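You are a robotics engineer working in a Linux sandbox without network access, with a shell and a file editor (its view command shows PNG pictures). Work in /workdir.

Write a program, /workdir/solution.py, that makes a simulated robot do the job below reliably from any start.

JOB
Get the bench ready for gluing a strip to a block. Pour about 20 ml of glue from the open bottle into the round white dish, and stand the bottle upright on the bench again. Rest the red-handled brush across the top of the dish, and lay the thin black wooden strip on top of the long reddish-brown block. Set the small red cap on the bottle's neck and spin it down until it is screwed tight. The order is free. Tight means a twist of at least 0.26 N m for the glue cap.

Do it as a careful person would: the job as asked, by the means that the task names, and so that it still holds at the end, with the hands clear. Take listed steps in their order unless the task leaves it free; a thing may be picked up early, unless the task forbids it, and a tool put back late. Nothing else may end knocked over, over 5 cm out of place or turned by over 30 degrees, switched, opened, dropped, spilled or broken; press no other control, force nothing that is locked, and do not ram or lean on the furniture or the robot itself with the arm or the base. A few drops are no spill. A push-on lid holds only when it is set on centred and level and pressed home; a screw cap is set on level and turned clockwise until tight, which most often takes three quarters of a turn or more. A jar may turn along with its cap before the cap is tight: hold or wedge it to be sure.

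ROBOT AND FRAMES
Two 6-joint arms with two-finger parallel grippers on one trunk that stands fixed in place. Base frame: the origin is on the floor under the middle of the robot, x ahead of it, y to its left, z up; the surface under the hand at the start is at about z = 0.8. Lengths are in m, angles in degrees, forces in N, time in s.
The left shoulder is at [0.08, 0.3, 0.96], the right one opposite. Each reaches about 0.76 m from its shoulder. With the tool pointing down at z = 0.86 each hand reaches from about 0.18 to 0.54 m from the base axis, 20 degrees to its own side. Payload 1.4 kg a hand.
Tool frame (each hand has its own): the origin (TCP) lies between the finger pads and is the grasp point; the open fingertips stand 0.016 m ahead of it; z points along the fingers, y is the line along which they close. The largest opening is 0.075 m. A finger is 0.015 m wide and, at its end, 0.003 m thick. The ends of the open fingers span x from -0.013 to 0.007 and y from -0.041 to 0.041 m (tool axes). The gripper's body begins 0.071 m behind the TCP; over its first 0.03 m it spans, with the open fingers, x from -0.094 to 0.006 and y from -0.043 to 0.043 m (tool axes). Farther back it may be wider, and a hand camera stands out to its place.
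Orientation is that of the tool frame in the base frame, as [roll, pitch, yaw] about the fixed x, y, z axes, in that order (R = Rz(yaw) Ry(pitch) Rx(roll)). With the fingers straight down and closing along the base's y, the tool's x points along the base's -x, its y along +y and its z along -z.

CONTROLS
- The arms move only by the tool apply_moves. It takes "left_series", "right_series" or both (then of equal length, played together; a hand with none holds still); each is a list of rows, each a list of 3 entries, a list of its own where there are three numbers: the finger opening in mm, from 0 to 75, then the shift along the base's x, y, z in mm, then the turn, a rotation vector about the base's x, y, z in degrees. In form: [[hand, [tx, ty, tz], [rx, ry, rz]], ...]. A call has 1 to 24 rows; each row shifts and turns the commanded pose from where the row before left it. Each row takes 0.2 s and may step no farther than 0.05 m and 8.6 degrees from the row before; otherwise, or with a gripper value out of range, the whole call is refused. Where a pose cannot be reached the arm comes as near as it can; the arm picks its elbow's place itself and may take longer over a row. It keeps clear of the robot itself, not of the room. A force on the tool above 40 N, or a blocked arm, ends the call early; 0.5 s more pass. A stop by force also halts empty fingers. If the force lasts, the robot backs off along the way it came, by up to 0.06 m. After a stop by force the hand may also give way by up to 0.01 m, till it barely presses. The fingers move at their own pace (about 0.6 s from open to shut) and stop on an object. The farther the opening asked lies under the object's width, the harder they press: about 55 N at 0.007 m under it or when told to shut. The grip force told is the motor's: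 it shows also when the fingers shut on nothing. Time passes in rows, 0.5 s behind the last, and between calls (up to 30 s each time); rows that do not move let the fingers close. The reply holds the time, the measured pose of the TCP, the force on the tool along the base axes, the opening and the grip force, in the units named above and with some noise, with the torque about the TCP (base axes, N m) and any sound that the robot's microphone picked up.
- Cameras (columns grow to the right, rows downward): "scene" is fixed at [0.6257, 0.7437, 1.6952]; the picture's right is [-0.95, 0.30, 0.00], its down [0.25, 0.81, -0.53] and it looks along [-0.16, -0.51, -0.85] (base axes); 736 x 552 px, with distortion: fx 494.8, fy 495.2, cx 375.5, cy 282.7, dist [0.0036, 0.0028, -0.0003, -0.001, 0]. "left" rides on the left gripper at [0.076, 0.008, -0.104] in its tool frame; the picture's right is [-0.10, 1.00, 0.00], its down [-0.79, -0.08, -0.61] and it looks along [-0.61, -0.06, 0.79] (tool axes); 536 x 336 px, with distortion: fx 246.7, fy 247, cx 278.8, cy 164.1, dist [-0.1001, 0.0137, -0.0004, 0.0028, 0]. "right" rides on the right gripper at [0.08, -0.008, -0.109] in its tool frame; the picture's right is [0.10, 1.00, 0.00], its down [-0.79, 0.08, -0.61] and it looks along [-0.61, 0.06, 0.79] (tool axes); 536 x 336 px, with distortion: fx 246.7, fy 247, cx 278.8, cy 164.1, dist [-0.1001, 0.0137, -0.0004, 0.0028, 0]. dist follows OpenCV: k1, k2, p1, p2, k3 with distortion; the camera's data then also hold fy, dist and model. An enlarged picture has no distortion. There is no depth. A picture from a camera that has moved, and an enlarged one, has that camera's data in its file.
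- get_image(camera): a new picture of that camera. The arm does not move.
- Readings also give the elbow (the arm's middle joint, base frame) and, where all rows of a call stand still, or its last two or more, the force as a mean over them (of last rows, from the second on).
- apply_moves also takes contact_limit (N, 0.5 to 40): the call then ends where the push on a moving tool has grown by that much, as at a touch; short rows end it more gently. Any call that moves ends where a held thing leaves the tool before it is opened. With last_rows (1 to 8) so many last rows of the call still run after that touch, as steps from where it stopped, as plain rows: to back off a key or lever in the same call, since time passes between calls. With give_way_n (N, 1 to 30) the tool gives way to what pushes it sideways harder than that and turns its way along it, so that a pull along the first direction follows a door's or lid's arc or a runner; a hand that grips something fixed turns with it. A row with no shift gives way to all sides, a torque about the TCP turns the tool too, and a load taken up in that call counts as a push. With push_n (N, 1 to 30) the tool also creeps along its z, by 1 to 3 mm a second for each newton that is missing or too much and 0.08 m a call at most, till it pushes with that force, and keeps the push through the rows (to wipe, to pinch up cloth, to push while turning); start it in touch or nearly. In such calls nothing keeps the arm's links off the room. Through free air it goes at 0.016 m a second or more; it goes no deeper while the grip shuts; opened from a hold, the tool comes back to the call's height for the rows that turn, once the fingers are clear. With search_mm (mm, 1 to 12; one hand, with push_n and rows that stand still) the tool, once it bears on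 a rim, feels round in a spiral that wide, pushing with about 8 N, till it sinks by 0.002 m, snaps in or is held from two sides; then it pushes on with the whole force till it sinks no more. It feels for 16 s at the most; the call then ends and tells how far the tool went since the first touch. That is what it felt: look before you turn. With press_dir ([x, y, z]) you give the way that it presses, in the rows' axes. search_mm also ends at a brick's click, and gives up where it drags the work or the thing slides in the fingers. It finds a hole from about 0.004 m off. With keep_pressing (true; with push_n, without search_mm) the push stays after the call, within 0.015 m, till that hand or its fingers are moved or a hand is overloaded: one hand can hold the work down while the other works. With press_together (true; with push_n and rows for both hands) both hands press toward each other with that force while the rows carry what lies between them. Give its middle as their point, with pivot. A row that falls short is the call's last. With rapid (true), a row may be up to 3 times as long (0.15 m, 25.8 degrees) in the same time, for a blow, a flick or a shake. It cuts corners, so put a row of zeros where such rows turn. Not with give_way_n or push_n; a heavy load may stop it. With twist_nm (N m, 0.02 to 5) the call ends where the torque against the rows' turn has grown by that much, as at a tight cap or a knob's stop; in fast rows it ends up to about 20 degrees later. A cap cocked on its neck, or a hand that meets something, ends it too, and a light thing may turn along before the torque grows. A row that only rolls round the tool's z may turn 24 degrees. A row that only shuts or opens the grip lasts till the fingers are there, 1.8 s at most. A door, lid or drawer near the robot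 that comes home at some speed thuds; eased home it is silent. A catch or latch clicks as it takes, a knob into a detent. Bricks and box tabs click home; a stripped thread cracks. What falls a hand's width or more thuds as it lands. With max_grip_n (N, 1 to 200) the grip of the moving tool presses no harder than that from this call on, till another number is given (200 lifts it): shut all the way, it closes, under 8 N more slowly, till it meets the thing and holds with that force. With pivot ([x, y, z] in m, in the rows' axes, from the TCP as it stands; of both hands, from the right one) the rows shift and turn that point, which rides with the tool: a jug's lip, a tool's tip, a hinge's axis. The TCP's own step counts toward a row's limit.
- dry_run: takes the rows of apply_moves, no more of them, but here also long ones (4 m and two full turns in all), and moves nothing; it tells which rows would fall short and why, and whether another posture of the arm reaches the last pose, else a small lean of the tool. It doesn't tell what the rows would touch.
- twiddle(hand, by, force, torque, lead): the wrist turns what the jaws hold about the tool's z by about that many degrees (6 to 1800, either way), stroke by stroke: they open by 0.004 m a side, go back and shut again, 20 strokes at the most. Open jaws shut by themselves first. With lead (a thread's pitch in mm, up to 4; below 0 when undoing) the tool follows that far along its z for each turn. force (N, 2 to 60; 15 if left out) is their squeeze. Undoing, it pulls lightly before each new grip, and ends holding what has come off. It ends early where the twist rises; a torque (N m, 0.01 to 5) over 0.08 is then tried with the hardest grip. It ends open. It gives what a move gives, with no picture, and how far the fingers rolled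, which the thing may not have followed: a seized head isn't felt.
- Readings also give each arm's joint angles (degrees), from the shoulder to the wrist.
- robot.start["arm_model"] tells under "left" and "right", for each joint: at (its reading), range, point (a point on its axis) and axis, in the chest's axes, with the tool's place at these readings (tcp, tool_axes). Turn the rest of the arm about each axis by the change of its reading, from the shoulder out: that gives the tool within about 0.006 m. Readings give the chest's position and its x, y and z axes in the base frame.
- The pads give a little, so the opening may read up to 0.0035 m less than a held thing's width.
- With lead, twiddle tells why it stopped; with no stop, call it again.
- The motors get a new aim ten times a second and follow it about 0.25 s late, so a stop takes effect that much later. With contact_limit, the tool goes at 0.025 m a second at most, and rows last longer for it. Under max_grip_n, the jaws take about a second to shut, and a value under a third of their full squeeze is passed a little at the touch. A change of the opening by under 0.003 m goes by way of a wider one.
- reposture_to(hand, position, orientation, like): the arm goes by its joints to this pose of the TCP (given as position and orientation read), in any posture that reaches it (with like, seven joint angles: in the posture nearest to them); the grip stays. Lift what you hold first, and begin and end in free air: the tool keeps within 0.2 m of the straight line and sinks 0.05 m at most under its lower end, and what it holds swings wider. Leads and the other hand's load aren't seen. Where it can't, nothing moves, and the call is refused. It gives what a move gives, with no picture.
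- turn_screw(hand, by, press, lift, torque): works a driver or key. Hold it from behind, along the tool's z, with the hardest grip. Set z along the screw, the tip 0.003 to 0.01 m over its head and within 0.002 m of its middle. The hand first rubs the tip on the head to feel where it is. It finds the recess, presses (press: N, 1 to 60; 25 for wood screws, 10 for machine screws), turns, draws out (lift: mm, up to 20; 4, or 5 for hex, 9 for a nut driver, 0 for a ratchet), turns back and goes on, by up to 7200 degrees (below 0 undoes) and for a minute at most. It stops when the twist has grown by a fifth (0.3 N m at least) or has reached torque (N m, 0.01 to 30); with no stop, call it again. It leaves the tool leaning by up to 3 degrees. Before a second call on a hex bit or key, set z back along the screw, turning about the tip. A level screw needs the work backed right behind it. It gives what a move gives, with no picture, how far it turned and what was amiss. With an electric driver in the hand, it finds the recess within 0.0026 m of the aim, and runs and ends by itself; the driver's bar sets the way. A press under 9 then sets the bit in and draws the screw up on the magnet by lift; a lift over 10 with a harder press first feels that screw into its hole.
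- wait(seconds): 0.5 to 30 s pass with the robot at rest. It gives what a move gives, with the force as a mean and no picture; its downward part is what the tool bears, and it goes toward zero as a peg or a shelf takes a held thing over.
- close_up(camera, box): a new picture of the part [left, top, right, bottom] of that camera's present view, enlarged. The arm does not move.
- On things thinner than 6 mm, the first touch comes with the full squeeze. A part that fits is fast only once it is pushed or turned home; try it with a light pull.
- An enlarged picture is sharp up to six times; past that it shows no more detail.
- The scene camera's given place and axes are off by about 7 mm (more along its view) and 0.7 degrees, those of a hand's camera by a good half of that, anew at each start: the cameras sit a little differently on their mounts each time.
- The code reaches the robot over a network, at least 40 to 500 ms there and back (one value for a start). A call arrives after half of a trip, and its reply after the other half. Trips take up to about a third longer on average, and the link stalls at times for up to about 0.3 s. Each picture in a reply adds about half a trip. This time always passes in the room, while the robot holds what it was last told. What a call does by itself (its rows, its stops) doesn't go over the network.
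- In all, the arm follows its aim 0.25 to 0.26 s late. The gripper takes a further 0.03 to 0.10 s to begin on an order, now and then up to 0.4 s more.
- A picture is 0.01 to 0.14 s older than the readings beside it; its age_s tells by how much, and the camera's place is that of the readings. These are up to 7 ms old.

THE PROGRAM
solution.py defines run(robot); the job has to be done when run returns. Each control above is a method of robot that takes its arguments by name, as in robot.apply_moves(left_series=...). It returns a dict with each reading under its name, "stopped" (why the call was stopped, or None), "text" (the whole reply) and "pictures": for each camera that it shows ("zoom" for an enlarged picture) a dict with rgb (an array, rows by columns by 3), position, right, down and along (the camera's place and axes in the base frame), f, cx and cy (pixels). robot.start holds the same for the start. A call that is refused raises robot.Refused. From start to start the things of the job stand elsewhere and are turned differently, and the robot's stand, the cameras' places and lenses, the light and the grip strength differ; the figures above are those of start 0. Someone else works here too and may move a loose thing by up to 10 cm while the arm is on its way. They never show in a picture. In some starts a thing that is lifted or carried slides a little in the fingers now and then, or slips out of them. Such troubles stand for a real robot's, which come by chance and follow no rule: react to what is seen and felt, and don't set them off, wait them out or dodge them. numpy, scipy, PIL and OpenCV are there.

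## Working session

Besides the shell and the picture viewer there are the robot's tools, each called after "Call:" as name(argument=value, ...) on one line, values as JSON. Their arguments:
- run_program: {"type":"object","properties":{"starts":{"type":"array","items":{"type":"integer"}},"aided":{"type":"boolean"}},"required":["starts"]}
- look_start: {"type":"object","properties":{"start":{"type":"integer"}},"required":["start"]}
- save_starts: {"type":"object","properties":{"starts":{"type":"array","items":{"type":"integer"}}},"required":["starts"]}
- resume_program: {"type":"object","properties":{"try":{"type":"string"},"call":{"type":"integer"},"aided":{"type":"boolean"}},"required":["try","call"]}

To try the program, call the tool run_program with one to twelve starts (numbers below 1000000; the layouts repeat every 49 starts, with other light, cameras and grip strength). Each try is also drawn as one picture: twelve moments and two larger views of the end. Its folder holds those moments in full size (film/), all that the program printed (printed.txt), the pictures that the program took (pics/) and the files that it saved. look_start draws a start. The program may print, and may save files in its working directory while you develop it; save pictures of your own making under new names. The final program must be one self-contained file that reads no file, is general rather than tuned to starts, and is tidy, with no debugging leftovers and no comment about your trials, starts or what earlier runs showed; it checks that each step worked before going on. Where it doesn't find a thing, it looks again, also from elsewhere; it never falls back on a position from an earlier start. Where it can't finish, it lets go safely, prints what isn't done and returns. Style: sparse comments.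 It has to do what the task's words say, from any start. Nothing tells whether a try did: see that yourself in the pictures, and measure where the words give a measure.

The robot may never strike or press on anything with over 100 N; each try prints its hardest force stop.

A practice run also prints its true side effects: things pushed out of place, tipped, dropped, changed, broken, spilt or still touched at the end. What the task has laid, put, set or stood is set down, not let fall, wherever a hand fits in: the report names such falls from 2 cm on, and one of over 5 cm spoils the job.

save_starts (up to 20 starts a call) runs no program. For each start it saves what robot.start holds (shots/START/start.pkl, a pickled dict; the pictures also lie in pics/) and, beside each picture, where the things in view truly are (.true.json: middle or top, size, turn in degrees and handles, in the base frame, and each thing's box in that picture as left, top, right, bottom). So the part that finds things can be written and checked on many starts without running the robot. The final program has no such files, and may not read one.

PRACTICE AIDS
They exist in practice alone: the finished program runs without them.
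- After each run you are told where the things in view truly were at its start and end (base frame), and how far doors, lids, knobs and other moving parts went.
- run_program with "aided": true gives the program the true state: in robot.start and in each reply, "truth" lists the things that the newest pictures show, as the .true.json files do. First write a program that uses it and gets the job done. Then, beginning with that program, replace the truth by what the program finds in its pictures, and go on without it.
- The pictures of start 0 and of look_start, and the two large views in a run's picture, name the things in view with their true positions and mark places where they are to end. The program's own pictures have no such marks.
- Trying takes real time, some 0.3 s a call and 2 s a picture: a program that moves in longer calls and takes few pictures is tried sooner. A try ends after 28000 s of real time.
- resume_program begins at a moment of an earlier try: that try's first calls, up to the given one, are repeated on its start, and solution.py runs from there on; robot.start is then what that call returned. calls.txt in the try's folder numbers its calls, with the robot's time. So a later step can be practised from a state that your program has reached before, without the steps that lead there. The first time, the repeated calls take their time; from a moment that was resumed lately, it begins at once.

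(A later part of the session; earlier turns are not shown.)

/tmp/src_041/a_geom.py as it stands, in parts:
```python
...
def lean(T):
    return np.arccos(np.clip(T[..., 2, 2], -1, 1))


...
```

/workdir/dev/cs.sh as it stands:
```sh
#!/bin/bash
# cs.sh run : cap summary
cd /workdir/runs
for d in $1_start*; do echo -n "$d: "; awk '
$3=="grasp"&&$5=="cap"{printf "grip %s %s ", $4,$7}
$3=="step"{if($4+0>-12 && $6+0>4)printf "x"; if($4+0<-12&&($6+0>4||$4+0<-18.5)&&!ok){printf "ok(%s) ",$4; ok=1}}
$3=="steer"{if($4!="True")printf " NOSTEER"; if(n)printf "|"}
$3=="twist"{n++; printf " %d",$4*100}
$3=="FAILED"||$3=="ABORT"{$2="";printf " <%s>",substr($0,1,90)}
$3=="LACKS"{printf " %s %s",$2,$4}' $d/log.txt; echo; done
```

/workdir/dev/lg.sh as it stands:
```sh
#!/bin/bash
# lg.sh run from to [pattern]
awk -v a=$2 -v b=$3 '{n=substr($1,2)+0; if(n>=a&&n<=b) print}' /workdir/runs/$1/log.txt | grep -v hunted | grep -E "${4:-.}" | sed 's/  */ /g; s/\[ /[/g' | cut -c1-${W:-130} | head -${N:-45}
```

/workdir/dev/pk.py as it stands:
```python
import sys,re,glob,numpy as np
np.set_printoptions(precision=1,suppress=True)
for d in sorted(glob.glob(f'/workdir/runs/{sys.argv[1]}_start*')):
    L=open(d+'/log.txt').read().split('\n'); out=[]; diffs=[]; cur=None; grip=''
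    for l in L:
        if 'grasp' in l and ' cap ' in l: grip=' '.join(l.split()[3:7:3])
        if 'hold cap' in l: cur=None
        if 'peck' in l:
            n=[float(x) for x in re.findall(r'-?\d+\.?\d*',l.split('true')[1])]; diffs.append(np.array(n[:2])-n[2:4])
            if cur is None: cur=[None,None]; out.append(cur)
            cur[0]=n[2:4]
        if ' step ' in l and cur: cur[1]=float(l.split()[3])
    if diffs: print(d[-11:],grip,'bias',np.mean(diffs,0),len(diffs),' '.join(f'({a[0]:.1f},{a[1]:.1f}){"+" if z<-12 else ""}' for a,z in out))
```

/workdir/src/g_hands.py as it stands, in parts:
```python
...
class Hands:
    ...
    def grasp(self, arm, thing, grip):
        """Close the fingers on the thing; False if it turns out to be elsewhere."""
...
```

Call:
run_program(starts=[72,73,74,75,76,77,78,79,80,81,82,83], aided=true)

```text
start 72: the program ran to its end; ended at 495 s after 267 calls; force stops 0; side effects: none; picture: runs/044_start72/film.png
truly, at the start (base frame, m): glue bottle middle [0.57, -0.059, 0.857], turned -171.0 degrees; glue dish middle [0.409, -0.203, 0.817], turned 97.0 degrees; cork-faced assembly bench top [0.59, 0.07, 0.8], turned -180.0 degrees; glue brush middle [0.432, 0.258, 0.808], turned -176.0 degrees; ebony strip middle [0.446, -0.01, 0.803], turned 102.0 degrees; mahogany block middle [0.471, -0.379, 0.809], turned -114.0 degrees; glue cap middle [0.47, 0.071, 0.812], turned -180.0 degrees; felt buffing block middle [0.64, 0.091, 0.815], turned -180.0 degrees
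truly, at the end (base frame, m): glue bottle middle [0.346, -0.002, 0.857], turned -141.0 degrees; glue dish middle [0.409, -0.203, 0.817], turned 97.0 degrees; cork-faced assembly bench top [0.59, 0.07, 0.8], turned -180.0 degrees; glue brush middle [0.411, -0.207, 0.842], turned 135.0 degrees; ebony strip middle [0.471, -0.38, 0.821], turned 67.0 degrees; mahogany block middle [0.471, -0.379, 0.809], turned -113.0 degrees; glue cap middle [0.346, -0.002, 0.906], turned -116.0 degrees
lacks [] poured 18.3 cpu 45 wall 1100

start 73: the program ran to its end; ended at 517 s after 307 calls; force stops 0; side effects: none; picture: runs/044_start73/film.png
truly, at the start (base frame, m): glue bottle middle [0.594, 0.061, 0.857], turned -112.0 degrees; glue dish middle [0.689, -0.095, 0.817], turned 146.0 degrees; cork-faced assembly bench top [0.64, 0.07, 0.8], turned -180.0 degrees; glue brush middle [0.611, 0.266, 0.808], turned -62.0 degrees; ebony strip middle [0.453, -0.037, 0.803], turned -131.0 degrees; mahogany block middle [0.424, -0.287, 0.809], turned 33.0 degrees; glue cap middle [0.52, 0.064, 0.812], turned -180.0 degrees; felt buffing block middle [0.69, 0.084, 0.815], turned -180.0 degrees
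truly, at the end (base frame, m): glue bottle middle [0.465, -0.035, 0.857], turned -101.0 degrees; glue dish middle [0.689, -0.095, 0.817], turned 146.0 degrees; cork-faced assembly bench top [0.64, 0.07, 0.8], turned -180.0 degrees; glue brush middle [0.697, -0.089, 0.841], turned -153.0 degrees; ebony strip middle [0.424, -0.287, 0.821], turned -147.0 degrees; mahogany block middle [0.424, -0.287, 0.809], turned 33.0 degrees; glue cap middle [0.465, -0.035, 0.906], turned -115.0 degrees
lacks [] poured 17.8 cpu 43 wall 1127

start 74: the program ran to its end; ended at 499 s after 302 calls; force stops 0; side effects: none; picture: runs/044_start74/film.png
truly, at the start (base frame, m): glue bottle middle [0.397, -0.082, 0.857], turned 159.0 degrees; glue dish middle [0.568, -0.214, 0.817], turned -39.0 degrees; cork-faced assembly bench top [0.59, 0.02, 0.8], turned -180.0 degrees; glue brush middle [0.412, 0.335, 0.808], turned -70.0 degrees; ebony strip middle [0.486, -0.078, 0.803], turned -73.0 degrees; mahogany block middle [0.382, -0.262, 0.809], turned -93.0 degrees; glue cap middle [0.412, 0.12, 0.812], turned -180.0 degrees; felt buffing block middle [0.582, 0.14, 0.815], turned -180.0 degrees
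truly, at the end (base frame, m): glue bottle middle [0.416, -0.002, 0.857], turned -176.0 degrees; glue dish middle [0.568, -0.214, 0.817], turned -39.0 degrees; cork-faced assembly bench top [0.59, 0.02, 0.8], turned -180.0 degrees; glue brush middle [0.571, -0.213, 0.842], turned 160.0 degrees; ebony strip middle [0.382, -0.265, 0.821], turned -93.0 degrees; mahogany block middle [0.382, -0.262, 0.809], turned -94.0 degrees; glue cap middle [0.416, -0.002, 0.905], turned -135.0 degrees
lacks [] poured 17.2 cpu 48 wall 1055

start 75: the program ran to its end; ended at 546 s after 376 calls; force stops 0; side effects: none; picture: runs/044_start75/film.png
truly, at the start (base frame, m): glue bottle middle [0.603, -0.145, 0.857], turned -161.0 degrees; glue dish middle [0.634, -0.279, 0.817], turned -145.0 degrees; cork-faced assembly bench top [0.59, 0.02, 0.8], turned -180.0 degrees; glue brush middle [0.404, 0.137, 0.808], turned -41.0 degrees; ebony strip middle [0.477, -0.353, 0.803], turned -122.0 degrees; mahogany block middle [0.427, -0.473, 0.809], turned -159.0 degrees; glue cap middle [0.47, -0.072, 0.812], turned -180.0 degrees; felt buffing block middle [0.64, -0.052, 0.815], turned -180.0 degrees
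truly, at the end (base frame, m): glue bottle middle [0.418, -0.181, 0.857], turned -162.0 degrees; glue dish middle [0.634, -0.279, 0.817], turned -145.0 degrees; cork-faced assembly bench top [0.59, 0.02, 0.8], turned -180.0 degrees; glue brush middle [0.633, -0.281, 0.842], turned -153.0 degrees; ebony strip middle [0.427, -0.474, 0.821], turned -158.0 degrees; mahogany block middle [0.427, -0.473, 0.809], turned -159.0 degrees; glue cap middle [0.418, -0.181, 0.905], turned -111.0 degrees
lacks [] poured 20.4 cpu 52 wall 1200

start 76: the program ran to its end; ended at 423 s after 261 calls; force stops 0; side effects: none; picture: runs/044_start76/film.png
truly, at the start (base frame, m): glue bottle middle [0.449, -0.017, 0.857], turned 98.0 degrees; glue dish middle [0.37, -0.118, 0.817], turned 125.0 degrees; cork-faced assembly bench top [0.59, 0.07, 0.8], turned -180.0 degrees; glue brush middle [0.517, 0.339, 0.808], turned 78.0 degrees; ebony strip middle [0.345, 0.011, 0.803], turned 21.0 degrees; mahogany block middle [0.374, -0.29, 0.809], turned 174.0 degrees; glue cap middle [0.423, 0.17, 0.812], turned -180.0 degrees; felt buffing block middle [0.593, 0.19, 0.815], turned -180.0 degrees
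truly, at the end (base frame, m): glue bottle middle [0.488, -0.04, 0.857], turned 109.0 degrees; glue dish middle [0.37, -0.118, 0.817], turned 125.0 degrees; cork-faced assembly bench top [0.59, 0.07, 0.8], turned -180.0 degrees; glue brush middle [0.376, -0.123, 0.842], turned -32.0 degrees; ebony strip middle [0.376, -0.289, 0.821], turned -6.0 degrees; mahogany block middle [0.374, -0.29, 0.809], turned 174.0 degrees; glue cap middle [0.488, -0.04, 0.906], turned -127.0 degrees
lay_strip: the strip is out of reach
lacks [] poured 17.8 cpu 50 wall 879

start 77: the program ran to its end; ended at 505 s after 314 calls; force stops 0; side effects: none; picture: runs/044_start77/film.png
truly, at the start (base frame, m): glue bottle middle [0.608, -0.012, 0.857], turned 132.0 degrees; glue dish middle [0.626, -0.127, 0.817], turned 43.0 degrees; cork-faced assembly bench top [0.64, 0.12, 0.8], turned -180.0 degrees; glue brush middle [0.593, 0.364, 0.808], turned 133.0 degrees; ebony strip middle [0.502, -0.077, 0.803], turned 108.0 degrees; mahogany block middle [0.592, -0.318, 0.809], turned -74.0 degrees; glue cap middle [0.52, 0.148, 0.812], turned -180.0 degrees; felt buffing block middle [0.69, 0.168, 0.815], turned -180.0 degrees
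truly, at the end (base frame, m): glue bottle middle [0.471, -0.072, 0.857], turned 151.0 degrees; glue dish middle [0.626, -0.127, 0.817], turned 43.0 degrees; cork-faced assembly bench top [0.64, 0.12, 0.8], turned -180.0 degrees; glue brush middle [0.633, -0.125, 0.842], turned 8.0 degrees; ebony strip middle [0.596, -0.316, 0.821], turned -74.0 degrees; mahogany block middle [0.592, -0.318, 0.809], turned -74.0 degrees; glue cap middle [0.471, -0.072, 0.906], turned -126.0 degrees
lacks [] poured 20.9 cpu 46 wall 1096

start 78: the program ran to its end; ended at 480 s after 290 calls; force stops 0; side effects: none; picture: runs/044_start78/film.png
truly, at the start (base frame, m): glue bottle middle [0.581, -0.061, 0.857], turned 85.0 degrees; glue dish middle [0.712, -0.14, 0.817], turned -62.0 degrees; cork-faced assembly bench top [0.59, 0.07, 0.8], turned -180.0 degrees; glue brush middle [0.594, 0.404, 0.808], turned 71.0 degrees; ebony strip middle [0.391, 0.018, 0.803], turned -141.0 degrees; mahogany block middle [0.452, -0.158, 0.809], turned -57.0 degrees; glue cap middle [0.555, 0.17, 0.812], turned -180.0 degrees; felt buffing block middle [0.725, 0.19, 0.815], turned -180.0 degrees
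truly, at the end (base frame, m): glue bottle middle [0.493, 0.068, 0.857], turned 100.0 degrees; glue dish middle [0.712, -0.14, 0.817], turned -62.0 degrees; cork-faced assembly bench top [0.59, 0.07, 0.8], turned -180.0 degrees; glue brush middle [0.724, -0.136, 0.842], turned 1.0 degrees; ebony strip middle [0.451, -0.158, 0.821], turned 123.0 degrees; mahogany block middle [0.452, -0.158, 0.809], turned -57.0 degrees; glue cap middle [0.493, 0.068, 0.906], turned -117.0 degrees
lacks [] poured 18.3 cpu 41 wall 984

start 79: the program ran to its end; ended at 446 s after 278 calls; force stops 0; side effects: none; picture: runs/044_start79/film.png
truly, at the start (base frame, m): glue bottle middle [0.59, -0.077, 0.857], turned -124.0 degrees; glue dish middle [0.647, -0.184, 0.817], turned -102.0 degrees; cork-faced assembly bench top [0.64, 0.02, 0.8], turned -180.0 degrees; glue brush middle [0.399, 0.141, 0.808], turned -88.0 degrees; ebony strip middle [0.439, -0.124, 0.803], turned -101.0 degrees; mahogany block middle [0.527, -0.355, 0.809], turned 60.0 degrees; glue cap middle [0.52, 0.053, 0.812], turned -180.0 degrees; felt buffing block middle [0.69, 0.073, 0.815], turned -180.0 degrees
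truly, at the end (base frame, m): glue bottle middle [0.459, -0.111, 0.857], turned -145.0 degrees; glue dish middle [0.647, -0.184, 0.817], turned -101.0 degrees; cork-faced assembly bench top [0.64, 0.02, 0.8], turned -180.0 degrees; glue brush middle [0.65, -0.181, 0.842], turned -169.0 degrees; ebony strip middle [0.531, -0.355, 0.821], turned -120.0 degrees; mahogany block middle [0.527, -0.355, 0.809], turned 60.0 degrees; glue cap middle [0.459, -0.111, 0.906], turned -124.0 degrees
lacks [] poured 18.8 cpu 41 wall 995

start 80: the program ran to its end; ended at 429 s after 283 calls; force stops 0; side effects: none; picture: runs/044_start80/film.png
truly, at the start (base frame, m): glue bottle middle [0.499, 0.029, 0.857], turned -83.0 degrees; glue dish middle [0.692, -0.181, 0.817], turned -132.0 degrees; cork-faced assembly bench top [0.59, 0.02, 0.8], turned -180.0 degrees; glue brush middle [0.406, 0.236, 0.808], turned 65.0 degrees; ebony strip middle [0.463, -0.089, 0.803], turned 41.0 degrees; mahogany block middle [0.401, -0.254, 0.809], turned 103.0 degrees; glue cap middle [0.505, 0.12, 0.812], turned -180.0 degrees; felt buffing block middle [0.675, 0.14, 0.815], turned -180.0 degrees
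truly, at the end (base frame, m): glue bottle middle [0.419, -0.009, 0.857], turned -93.0 degrees; glue dish middle [0.692, -0.181, 0.817], turned -132.0 degrees; cork-faced assembly bench top [0.59, 0.02, 0.8], turned -180.0 degrees; glue brush middle [0.696, -0.184, 0.842], turned -17.0 degrees; ebony strip middle [0.399, -0.253, 0.821], turned -75.0 degrees; mahogany block middle [0.401, -0.254, 0.809], turned 103.0 degrees; glue cap middle [0.419, -0.009, 0.906], turned -124.0 degrees
lacks [] poured 20.9 cpu 38 wall 871

start 81: the program ran to its end; ended at 603 s after 408 calls; force stops 0; side effects: none; picture: runs/044_start81/film.png
truly, at the start (base frame, m): glue bottle middle [0.598, -0.06, 0.857], turned 164.0 degrees; glue dish middle [0.537, -0.227, 0.817], turned -49.0 degrees; cork-faced assembly bench top [0.59, 0.07, 0.8], turned -180.0 degrees; glue brush middle [0.596, 0.214, 0.808], turned -160.0 degrees; ebony strip middle [0.392, -0.031, 0.803], turned 70.0 degrees; mahogany block middle [0.438, -0.365, 0.809], turned 22.0 degrees; glue cap middle [0.47, 0.059, 0.812], turned -180.0 degrees; felt buffing block middle [0.64, 0.079, 0.815], turned -180.0 degrees
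truly, at the end (base frame, m): glue bottle middle [0.386, -0.176, 0.857], turned 139.0 degrees; glue dish middle [0.537, -0.227, 0.817], turned -49.0 degrees; cork-faced assembly bench top [0.59, 0.07, 0.8], turned -180.0 degrees; glue brush middle [0.539, -0.225, 0.842], turned 128.0 degrees; ebony strip middle [0.437, -0.364, 0.821], turned 22.0 degrees; mahogany block middle [0.438, -0.365, 0.809], turned 22.0 degrees; glue cap middle [0.386, -0.176, 0.906], turned -141.0 degrees
lacks [] poured 19.9 cpu 58 wall 1298

start 82: the program ran to its end; ended at 543 s after 339 calls; force stops 0; side effects: none; picture: runs/044_start82/film.png
truly, at the start (base frame, m): glue bottle middle [0.695, 0.059, 0.857], turned -146.0 degrees; glue dish middle [0.668, -0.177, 0.817], turned -91.0 degrees; cork-faced assembly bench top [0.64, 0.02, 0.8], turned -180.0 degrees; glue brush middle [0.699, 0.319, 0.808], turned 124.0 degrees; ebony strip middle [0.523, -0.059, 0.803], turned 156.0 degrees; mahogany block middle [0.511, -0.294, 0.809], turned 3.0 degrees; glue cap middle [0.581, 0.12, 0.812], turned -180.0 degrees; felt buffing block middle [0.751, 0.14, 0.815], turned -180.0 degrees
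truly, at the end (base frame, m): glue bottle middle [0.463, -0.103, 0.857], turned -153.0 degrees; glue dish middle [0.668, -0.177, 0.817], turned -91.0 degrees; cork-faced assembly bench top [0.64, 0.02, 0.8], turned -180.0 degrees; glue brush middle [0.677, -0.173, 0.842], turned 24.0 degrees; ebony strip middle [0.513, -0.295, 0.821], turned -177.0 degrees; mahogany block middle [0.511, -0.294, 0.809], turned 3.0 degrees; glue cap middle [0.463, -0.103, 0.906], turned -134.0 degrees
lacks [] poured 18.3 cpu 50 wall 1105

start 83: the program ran to its end; ended at 992 s after 538 calls; force stops 0; side effects: none; picture: runs/044_start83/film.png
truly, at the start (base frame, m): glue bottle middle [0.612, -0.163, 0.857], turned -89.0 degrees; glue dish middle [0.647, -0.268, 0.817], turned 176.0 degrees; cork-faced assembly bench top [0.64, 0.12, 0.8], turned -180.0 degrees; glue brush middle [0.533, 0.159, 0.808], turned -143.0 degrees; ebony strip middle [0.392, -0.19, 0.803], turned 96.0 degrees; mahogany block middle [0.438, -0.43, 0.809], turned -148.0 degrees; glue cap middle [0.52, 0.021, 0.812], turned -180.0 degrees; felt buffing block middle [0.69, 0.041, 0.815], turned -180.0 degrees
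truly, at the end (base frame, m): glue bottle middle [0.471, -0.108, 0.857], turned -99.0 degrees; glue dish middle [0.647, -0.268, 0.817], turned 176.0 degrees; cork-faced assembly bench top [0.64, 0.12, 0.8], turned -180.0 degrees; glue brush middle [0.649, -0.268, 0.842], turned 152.0 degrees; ebony strip middle [0.437, -0.43, 0.821], turned 32.0 degrees; mahogany block middle [0.438, -0.43, 0.809], turned -148.0 degrees; glue cap middle [0.471, -0.108, 0.906], turned -123.0 degrees; felt buffing block middle [0.69, 0.041, 0.815], turned -180.0 degrees
set_cap: the cap does not go onto the neck
lay_strip: the fingers did not close on the strip
lay_strip: the fingers did not close on the strip
lay_strip: the fingers did not close on the strip
lay_strip: the strip is out of reach
ABORT too many failures
```

```bash
cd /workdir; dev/cs.sh 044 | cut -c1-200; python dev/pk.py 044 | cut -c1-250; cat > dev/gl.sh <<'E'
#!/bin/bash
cd /workdir/runs; for d in $1_start*; do echo -n "${d#*start}: "; grep -E "glue " $d/log.txt | awk '$4>0{printf "%s@%s ", $4,$6}' | cut -c1-200; done
E
chmod +x dev/gl.sh; dev/gl.sh 044
```

```text
044_start72: grip left 15 xxxok(-18.6)  5 8 5 8| 8 1 7 8| 5 5 6 10| 2 7 6 6| 25 30 41 42 50 493s] []
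044_start73: grip left 30 xok(-18.6)  3 2 6 6| 2 7 6 6| 6 6 4 7| 4 6 4 8| 26 24 33 42 48 516s] []
044_start74: grip left 15 xok(-17.9)  10 6 5 3| 6 6 6 2| 2 5 7 4| 6 4 3 8| 26 27 41 44 50 50 38 66 498s] []
044_start75: grip right 15 xok(-19.0)  6 6 6 6 NOSTEER| 10 8 8 9 NOSTEER| 6 9 6 8| 5 8 3 5| 26 32 40 45 52grip right 15 || 68 545s] []
044_start76:  <[123  FAILED lay_strip the strip is out of reach>grip left 30 ok(-18.8)  6 9 6 4| 4 6 4 6| 4 5 8 4| 8 5 4 4| 30 34 41 48 52 422s] []
044_start77: grip left 30 xok(-18.3)  6 7 6 4| 6 7 4 6| 6 6 6 8| 5 6 6 4| 22 26 35 44 48 505s] []
044_start78: grip left 15 ok(-18.9)  3 2 6 2| 5 11 2 2| 4 6 2 2| 6 7 2 4| 30 34 40 45 479s] []
044_start79: grip right 30 ok(-18.9)  5 8 8 3| 7 6 4 -1| 6 8 11 6| 6 8 8 5| 30 36 41 50 445s] []
044_start80: grip left 15 xxxxok(-17.4)  6 5 2 4| 2 4 4 5| 5 2 4 4| 5 3 4 6| 14 38 36 42 48 428s] []
044_start81: grip right 30 xxxxxxxxok(-18.4)  5 6 6 5| 2 10 5 6| 7 8 5 2| 5 8 6 8| 33 33 42 43 48 602s] []
044_start82: grip left 42 xok(-19.1)  2 8 8 4| 6 6 6 8| 6 6 6 6| 10 4 4 4| 24 33 37 48 542s] []
044_start83: grip right 30 xxxxxxxxxxxxxxxxxx <[345  FAILED set_cap the cap does not go onto the neck> <[371  FAILED lay_strip the fingers did not close on the strip> <[384  FAILED lay_strip the finge
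044_start72 left 15 bias [-0.8 -0.4] 6 (-1.4,0.2) (1.5,0.0) (-0.4,-0.3) (0.4,0.9)+
044_start73 left 30 bias [-2.2 -0.3] 3 (0.1,0.3) (0.7,-0.0)+
044_start74 left 15 bias [-0.5 -0.5] 3 (-0.2,0.5) (1.4,-0.4)+
044_start75 right 15 bias [-0.8  0. ] 4 (0.8,0.3) (-0.4,0.2)+ (0.7,0.2)+
044_start76 left 30 bias [-1.1 -1.7] 1 (-0.9,0.8)+
044_start77 left 30 bias [-0.6 -0.5] 4 (0.2,0.2) (1.4,0.3)+
044_start78 left 15 bias [-0.4 -0.8] 1 (-0.1,-0.1)+
044_start79 right 30 bias [-0.9  0.1] 1 (0.1,0.5)+
044_start80 left 15 bias [-1.1 -0.5] 10 (-0.1,-0.3) (0.3,-0.2) (-1.0,-0.2) (-0.1,1.5) (0.7,-1.0)+
044_start81 right 30 bias [-0.4 -0.1] 9 (0.4,0.9) (0.5,1.7) (-0.7,0.2) (0.0,1.1) (0.6,-0.2) (-1.4,0.8) (0.4,0.0) (-0.2,0.9) (-0.7,1.0)+
044_start82 left 42 bias [-0.9 -0.1] 4 (-1.1,-0.4) (1.2,0.8)+
044_start83 right 15 bias [8.1 0.8] 21 (-5.2,-12.3) (-4.7,-11.7) (-11.2,-15.1) (-10.0,-13.7) (-9.2,-14.4) (-11.7,-15.1) (-9.5,-14.7) (-9.3,-14.8) (-10.1,-14.1) (-8.4,-15.5) (-10.5,-15.3) (-8.9,-12.0) (-9.2,-15.2) (-10.5,-16.1) (-9.3,-15.1) (-11.5,-14
72: 1.5@83.9 4.5@85.2 7.4@86.1 12.2@87.4 13.0@88.1 15.1@87.4 17.2@87.8 18.3@69.2 
73: 3.6@85.9 6.3@87.3 12.4@88.6 13.5@88.1 15.1@88.8 16.7@88.8 17.8@68.7 
74: 3.0@86.1 6.5@87.0 11.7@88.5 13.5@88.3 14.6@88.6 16.7@88.7 17.2@68.9 
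75: 0.2@85.9 2.4@87.2 6.2@88.4 12.4@89.2 13.0@89.4 14.6@89.5 15.6@89.9 18.3@90.4 20.4@68.7 
76: 1.3@85.8 4.5@87.3 9.0@88.2 12.4@89.1 14.1@89.1 15.6@89.5 17.2@89.5 17.8@68.8 
77: 2.8@86.0 6.1@87.3 12.2@88.1 15.1@88.3 17.2@88.1 20.9@68.8 
78: 0.4@83.6 3.4@85.3 6.6@86.4 11.9@87.4 12.8@87.4 13.5@88.1 15.1@88.4 17.2@88.3 18.3@68.8 
79: 2.4@86.3 5.9@87.3 12.0@88.3 12.8@88.3 14.1@88.5 15.6@89.0 17.8@88.9 18.8@69.0 
80: 1.7@85.9 3.9@87.6 7.3@88.4 12.5@89.2 14.6@89.3 16.7@89.3 20.9@68.8 
81: 0.3@84.1 3.8@85.5 5.9@86.1 10.1@87.6 12.8@88.0 15.1@88.0 16.2@88.5 18.8@88.1 19.9@68.8 
82: 0.3@83.7 2.8@85.1 6.1@86.2 11.7@87.7 12.8@87.7 13.5@87.9 14.6@88.4 15.6@88.4 17.2@88.8 18.3@68.5 
83: 8.2@77.8 6.8@80.1 7.3@81.0 8.1@81.6 8.2@82.6 8.5@84.0 2.7@84.8 5.6@86.2 12.0@87.1 14.1@87.0 14.1@87.6 14.6@88.1 15.6@88.0 17.2@88.2 18.8@68.5 
```

```bash
cd /workdir; cat > dev/ev.sh <<'E'
#!/bin/bash
# ev.sh run : unusual events
cd /workdir/runs; for d in $1_start*; do echo -n "${d#*start}: "; grep -E "seek|grasp.*False|hunted|pulled|FAILED|not located" $d/log.txt | sed 's/  */ /g; s/\[ /[/g; s/ lean.*//; s/ [0-9]*s\]//' | awk '/not located/{n++; next}{printf "%s; ",$0} END{print "unlocated",n}' | cut -c1-${W:-420}; done
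E
chmod +x dev/ev.sh; dev/ev.sh 044
```

```text
72: [124 seek strip True [2. 1.5 0.5] -0d; [127 seek strip True [2. 1.5 0.5] -0d; [146 seek strip True [2. 1.6 0.5] -0d; [158 seek strip True [2. 1.6 0.5] -0d; [176 seek strip True [2. 1.6 0.5] -0d; unlocated 
73: [53 seek brush True [-0.1 3.7 0. ] 1d; [151 seek strip False [1.4 1.2 0.5] 0d; [154 seek strip True [1.5 -0.2 0.5] 0d; [162 seek strip True [1.5 -0.1 0.5] 0d; [178 seek strip True [1.5 -0.7 0.5] 1d; unlocated 
74: [77 seek bottle True [1.1 0.4 0. ]; [144 seek strip True [2.1 0.1 0.5] -0d; [147 seek strip True [2.2 0.1 0.5] 0d; [159 seek strip True [2.2 0.3 0.5] 0d; [173 seek strip True [2.3 0.2 0.5] 0d; unlocated 3
75: [83 seek strip True [1.3 0.6 0.5] -0d; [90 seek strip True [1.3 0.6 0.5] -0d; [149 seek strip True [0.5 0.3 0.5] -0d; [152 seek strip True [1.2 0.5 0.5] -0d; [165 seek strip True [0.6 0.3 0.5] -0d; [184 seek strip True [1.2 0.5 0.5] -0d; [305 seek strip True [1.3 0.6 0.5] -0d; [308 seek strip True [1.3 0.6 0.5] -0d; [311 seek strip True [1.3 0.6 0.5] -0d; [315 seek strip True [1.3 0.6 0.5] -0d; [319 seek strip True [
76: [26 seek strip True [1.6 -0.6 0.5] 0d; [27 grasp right strip tilt 30 x -6 False [1.6 -0.6 0.5] 0d; [69 seek strip True [-79.3 -73.7 0.5] -84d; [72 seek strip False [-79.3 -73.7 0.5] -84d; [118 hunted strip [-79.3 -73.7 0.5] -84d; [122 seek strip True [1.6 0.3 0.5] -2d; [123 grasp right strip tilt 0 x 0 False [1.6 0.3 0.5] -2d; [123 FAILED lay_strip the strip is out of reach; [139 seek strip True [1.5 -0.6 0.5] -0d; [
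77: [152 seek strip True [2.4 -0.3 0.5] 0d; [155 seek strip True [2.4 -0.3 0.5] 1d; [167 seek strip True [2.4 -0.4 0.5] 1d; unlocated 
78: [59 seek strip False [2.3 -0.9 0.5] -1d; [232 seek brush True [1.3 -5.1 0. ] -1d; [233 grasp left brush tilt 30 x 0 False [1.3 -5.1 0. ] -1d; unlocated 
79: [93 seek strip True [-0. -0.3 0.5] -1d; [155 seek strip True [-0. -0.3 0.5] -0d; [158 seek strip True [-0. -0.3 0.5] -1d; [177 seek strip True [-0. -0.3 0.5] -1d; unlocated 19
80: [120 seek strip True [1.1 -0.1 0.5] -0d; [140 seek strip True [1.1 -0.1 0.5] 0d; [152 seek strip True [1.1 -0.1 0.5] -0d; [164 seek strip True [1.1 -0.1 0.5] -0d; [183 seek strip True [1.1 -0.1 0.5] -0d; unlocated 
81: [26 seek strip True [1.5 0. 0.5] -1d; [27 grasp right strip tilt 0 x 0 False [1.5 0. 0.5] -1d; [45 seek cap False [2. 0.3 0. ]; [56 hunted cap [2. 0.3 0. ]; [104 seek strip True [0.8 0.4 0.5] -0d; [163 seek strip True [0.7 0.4 0.5] -0d; [166 seek strip True [0.7 0.4 0.5] -0d; [178 seek strip True [0.7 0.4 0.5] -0d; [190 seek strip True [0.7 0.4 0.5] -0d; [202 seek strip True [0.8 0.5 0.5] -0d; [214 seek strip True [0
82: [155 seek strip True [1.4 -0. 0.5] 0d; [158 seek strip True [1.5 0.1 0.5] -0d; [168 seek strip True [1.5 0.1 0.5] -0d; [187 seek strip True [1.4 0.1 0.5] 0d; [271 seek brush True [5.4 -3.4 0. ] -0d; [271 pulled brush [0.71 0.32 0.8 ] [5.4 -3.4 0. ] -0d; [279 grasp left brush tilt 50 x 15 False [-4.7 3.7 0. ] -0d; [311 seek brush True [3. -5.9 0. ] -0d; [312 grasp right brush tilt 42 x -2 False [3. -5.9 0. ] -0d; unlo
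83: [157 seek strip False [2.7 2. 0.5] -0d; [161 seek strip False [2.7 2. 0.5] -0d; [175 seek strip True [-106. 36.6 0.5] 57d; [326 seek block False [-8.4 10.7 0. ] -1d; [337 seek block False [-8.4 10.7 0. ] -1d; [345 FAILED set_cap the cap does not go onto the neck; [361 seek block True [1.1 0.8 0. ] -0d; [362 seek cap True [1.8 0. 0. ]; [371 FAILED lay_strip the fingers did not close on the strip; [384 FAILED lay_strip
```

```bash
cd /workdir; W=140 N=40 dev/lg.sh 044_start83 176 215 | grep -v "confirm strip"; echo; W=140 N=40 dev/lg.sh 044_start75 283 345 'BEGIN|END|cap|bottle|lowered' | grep -v -E 'step|peck'
```

```text
[182 309s] peck true [0.5 -9.9] belief [-4.7 -11.7] z 13 10.1 tilt 1 0
[183 310s] step 7.6 lag 4.9 btilt 0 1
[185 312s] hold cap 0.29 change [-0.9 2.5 -1. ] [0. 0. -0.] belief [0.5 -7.5 -1. ] lean 0/1 w 0.0277
[185 312s] confirm bottle 0.93 1.00 bare 0.07 [-0.8 -2.8 0. ] lean 0/0 was [-4.2 2.7 0. ] lean 0/0
[192 325s] peck true [-9.1 -13. ] belief [-11.2 -15.1] z 16 14.7 tilt 2 0
[193 327s] step 11.9 lag 9.5 btilt 0 3
[195 330s] not located
[195 330s] hold cap 0.29 change [-1.5 2.8 -4.9] [-0. -0. 0.] belief [-0.2 -5.9 -1. ] lean 0/2 w 0.0277
[195 330s] confirm bottle 0.56 0.95 bare 0.12 [-7.5 0.8 0. ] lean 0/0 was [-0.8 -2.8 0. ] lean 0/0
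[195 330s] confirm block 0.42 0.22 bare 0.09 [-11.7 16.3 0. ] -8d lean 0/0 was [-8.4 10.7 0. ] -1d lean 0/0
[202 343s] peck true [-0.6 -13.4] belief [-10. -13.7] z 18 16.2 tilt 3 0
[203 345s] step 11.4 lag 9.0 btilt 0 3
[205 348s] not located
[205 348s] hold cap 0.35 change [-1.7 3.1 -5.5] [-0. -0. 0.] belief [-0.7 -5.8 -1.3] lean 0/2 w 0.0277
[205 348s] confirm block 0.44 0.23 bare 0.09 [-13.2 16.2 0. ] -8d lean 0/0 was [-8.4 10.7 0. ] -1d lean 0/0
[212 361s] peck true [0.9 -14.7] belief [-9.2 -14.4] z 15 13.5 tilt 2 0
[213 363s] step 10.7 lag 8.3 btilt 0 3
[215 366s] not located
[215 366s] hold cap 0.33 change [-1.6 3. -5.3] [-0. -0. 0.] belief [-0.7 -5.9 -1.4] lean 0/2 w 0.0277
[215 366s] confirm block 0.41 0.23 bare 0.09 [-13. 15.4 0. ] -8d lean 0/0 was [-8.4 10.7 0. ] -1d lean 0/0

[295 441s] confirm bottle 0.69 0.77 bare 0.36 [1.4 1.3 0. ] lean 0/0 was [2.6 -4.9 0. ] lean 0/0
[297 445s] lowered [2.6 0.9 1.3] [4.6 2.1 -0.6] 0d lean 1/1
[301 449s] END rest_brush
[301 449s] BEGIN set_cap
[315 464s] hold cap 0.94 change [1.3 0.4 -1.9] [-0. 0. -0.] belief [0.4 2.2 2. ] lean 0/0 w 0.0278
[315 464s] grasp right cap tilt 15 x -0 True [0.4 2.2 2. ] lean 0/0 w 0.0278 drift [-0.4 0.6 0.4]
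[318 468s] hold cap 0.94 change [0. 0. -0.1] [-0. 0. -0.] belief [0.2 2.2 2. ] lean 0/0 w 0.0278
[318 468s] confirm bottle 0.29 0.69 bare 0.13 [1.6 0.8 -29. ] lean 0/0 was [4. 0. -29.] lean 0/0
[321 470s] hold cap 0.97 change [-0. 0.1 -0. ] [-0. 0. -0.] belief [0.2 1.3 1.9] lean 0/0 w 0.0278
[321 470s] confirm bottle 0.28 0.68 bare 0.11 [8.1 -1.1 -41. ] lean 0/0 was [2. 0. -41.] lean 0/0
[324 473s] hold cap 0.97 change [0.1 -0.1 -0. ] [-0. 0. -0.] belief [-0.1 2. 2.4] lean 0/0 w 0.0278
[324 473s] confirm bottle 0.34 0.63 bare 0.15 [1.4 0.9 -31. ] lean 0/0 was [-0. 2. -31.] lean 0/0
[344 493s] END set_cap
[344 493s] BEGIN tighten
```

```bash
cd /workdir; W=140 N=14 dev/lg.sh 044_start76 20 72 'strip' ; echo; W=140 N=5 dev/lg.sh 044_start81 20 30 'strip'; echo;  W=140 dev/lg.sh 044_start78 226 236 brush; echo; W=140 dev/lg.sh 044_start82 262 314 'brush'; grep -h "confirm strip" runs/044_start7[2345]/log.txt | awk '{print $5,$6,$8}' | sort -k3 -n | awk 'NR%6==0' | tr '\n' '|'; ls runs/044_start72/c*strip.pkl runs/044_start83/c1*strip.pkl runs/044_start76/c*strip.pkl| xargs -n1 basename | tr '\n' ' '
```

```text
[25 45s] confirm strip 0.00 0.02 bare 1.00 [-3.4 55.8 0.5] 3d lean 0/0 was [-3.4 55.8 0.5] 3d lean 0/0
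[26 45s] seek strip True [1.6 -0.6 0.5] 0d lean 0/0
[27 47s] grasp right strip tilt 30 x -6 False [1.6 -0.6 0.5] 0d lean 0/0 w 0.0439 drift [0.9 -2.2 0.4]
[37 61s] hold strip 0.98 change [-0.9 0.2 -0.6] [-0. 1. 0.] belief [3.3 -1. -0.5] -1d lean 0/0 w 0.0192
[37 61s] grasp right strip tilt 42 x -8 True [3.3 -1. -0.5] -1d lean 0/0 w 0.0192 drift [0.6 -2.5 1. ]
[39 63s] hold strip 0.95 change [-0.3 -0.1 0.2] [-0. 0. 0.] belief [3.3 -0.9 0. ] -1d lean 1/0 w 0.0192
[41 68s] hold strip 0.98 change [-0.1 -0.1 0.1] [-0. -0. 0.] belief [2.7 -0.2 0.5] -1d lean 1/1 w 0.0192
[47 76s] confirm strip 0.95 0.92 bare 0.10 [2.2 -0.6 0.5] -0d lean 0/0 was [2.3 -0.8 0.5] 0d lean 0/0
[47 76s] END lay_strip
[68 115s] confirm strip 1.00 1.02 bare 0.25 [1.3 -0.3 0.5] -0d lean 0/0 was [2.2 -0.6 0.5] -0d lean 0/0
[69 115s] seek strip True [-79.3 -73.7 0.5] -84d lean 0/0
[71 120s] confirm strip 0.00 0.02 bare 0.92 [-79.3 -73.7 0.5] -84d lean 0/0 was [-79.3 -73.7 0.5] -84d lean 0/0
[72 120s] seek strip False [-79.3 -73.7 0.5] -84d lean 0/0

[25 47s] confirm strip 0.00 0.02 bare 1.00 [-41.3 41.3 0.5] -12d lean 0/0 was [-41.3 41.3 0.5] -12d lean 0/0
[26 47s] seek strip True [1.5 0. 0.5] -1d lean 0/0
[27 50s] grasp right strip tilt 0 x 0 False [1.5 0. 0.5] -1d lean 0/0 w 0.044 drift [-0.1 -2.1 1.2]

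[231 394s] confirm brush 0.00 0.02 bare 1.00 [-25.6 45.8 0. ] 0d lean 0/0 was [-25.6 45.8 0. ] 0d lean 0/0
[232 394s] seek brush True [1.3 -5.1 0. ] -1d lean 0/0
[233 396s] grasp left brush tilt 30 x 0 False [1.3 -5.1 0. ] -1d lean 0/0 w 0.0501 drift [4.5 -2.3 -1.3]

[271 450s] seek brush True [5.4 -3.4 0. ] -0d lean 0/0
[271 450s] pulled brush [0.71 0.32 0.8 ] [5.4 -3.4 0. ] -0d lean 0/0
[276 457s] confirm brush 0.68 0.28 bare 0.04 [-3.2 3. 0. ] -0d lean 0/0 was [4.8 -2.6 0. ] -1d lean 0/0
[279 461s] grasp left brush tilt 50 x 15 False [-4.7 3.7 0. ] -0d lean 0/0 w 0.0505 drift [1.3 0.4 0.5]
[282 464s] confirm brush 1.00 0.99 bare 0.01 [5. -2.9 0. ] -1d lean 0/0 was [-4.7 3.7 0. ] -0d lean 0/0
[284 466s] confirm brush 0.61 0.27 bare 0.05 [-4. 2.7 0. ] -1d lean 0/0 was [5. -2.9 0. ] -1d lean 0/0
[286 468s] confirm brush 0.65 0.28 bare 0.07 [-4.9 3.6 0. ] -1d lean 0/0 was [-4. 2.7 0. ] -1d lean 0/0
[290 473s] confirm brush 0.46 0.79 bare 0.12 [-5.3 4.2 0. ] -1d lean 0/0 was [-5.1 3.4 0. ] -1d lean 0/0
[290 473s] hold brush 0.49 change [12.1 -3.8 4.5] [-0. 0. -0.] belief [-5.3 4.2 0. ] -1d lean 0/0 w 0.0249
[290 473s] grasp left brush tilt 50 x 15 True [-5.3 4.2 0. ] -1d lean 0/0 w 0.0249 drift [1.2 -0.2 0.7]
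[293 477s] hold brush 0.39 change [-2.1 -1.1 0.1] [-4. -0. 1.] belief [-4.7 4.5 0.4] -1d lean 0/0 w 0.0249
[295 482s] hold brush 0.39 change [-4.3 -0.2 -1.5] [-1. -1. 1.] belief [2.7 8.4 -0. ] -1d lean 1/1 w 0.0249
[306 503s] confirm brush 0.89 0.71 bare 0.00 [3.1 -4.6 0. ] 0d lean 0/0 was [2.4 6.3 0. ] -0d lean 0/0
[308 506s] confirm brush 0.50 0.16 bare 0.00 [3.3 -5.4 0. ] -1d lean 0/0 was [3.1 -4.6 0. ] 0d lean 0/0
[310 508s] confirm brush 0.38 0.20 bare 0.00 [3. -6. 0.] -0d lean 0/0 was [3.3 -5.4 0. ] -1d lean 0/0
[311 508s] seek brush True [3. -5.9 0. ] -0d lean 0/0
[312 510s] grasp right brush tilt 42 x -2 False [3. -5.9 0. ] -0d lean 0/0 w 0.0505 drift [5.1 -0.3 -0.7]
0.98 1.02 0.15|0.91 0.78 0.24|0.79 0.87 0.27|0.60 0.73 0.36|0.53 0.46 0.40|c123_strip.pkl c126_strip.pkl c145_strip.pkl c157_strip.pkl c175_strip.pkl c66_strip.pkl c72_strip.pkl c121_strip.pkl c138_strip.pkl c141_strip.pkl c160_strip.pkl c246_strip.pkl c256_strip.pkl c25_strip.pkl c68_strip.pkl c71_strip.pkl c156_strip.pkl c160_strip.pkl c174_strip.pkl 
```

```bash
cd /workdir; wc -l src/*.py; ls dev; ls | head -80
```

```text
   197 src/a_geom.py
   222 src/b_view.py
    69 src/c_body.py
   263 src/d_things.py
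   256 src/e_rig.py
   344 src/f_eyes.py
   318 src/g_hands.py
   335 src/h_job.py
     6 src/z_run.py
  2010 total
ba1.py
ba2.py
ba3.py
ba_005_start0.pkl
ba_005_start1.pkl
build.sh
cal.py
chk_body.py
colors.py
cs.sh
cv.py
design.py
det1.py
det2.py
ed.py
ev.sh
fit1.py
found.pkl
gl.sh
kin0.py
lg.sh
lib.py
m0.png
m12.png
m24.png
m36.png
mont.py
off.py
pk.py
rect.py
reg.txt
reg1.py
reg_005_start0.pkl
reg_005_start1.pkl
shape.py
sheet.py
sv.py
t1.py
t10.py
t11.py
t12.py
t13.py
t14.py
t15.py
t16.py
t17.py
t18.py
t19.py
t2.py
t20.py
t3.py
t4.py
t5.py
t6.py
t7.py
t8.py
t9.py
tools.py
v.png
v2.png
vis0.py
x1.py
x10.py
x11.py
x12.py
x13.py
x14.py
x15.py
x16.py
x17.py
x18.py
x19.py
x2.py
x3.py
x4.py
x5.py
x6.py
x7.py
x8.py
x9.py
xc.py
__pycache__
dev
pics
runs
shots
solution.py
src
start0
```

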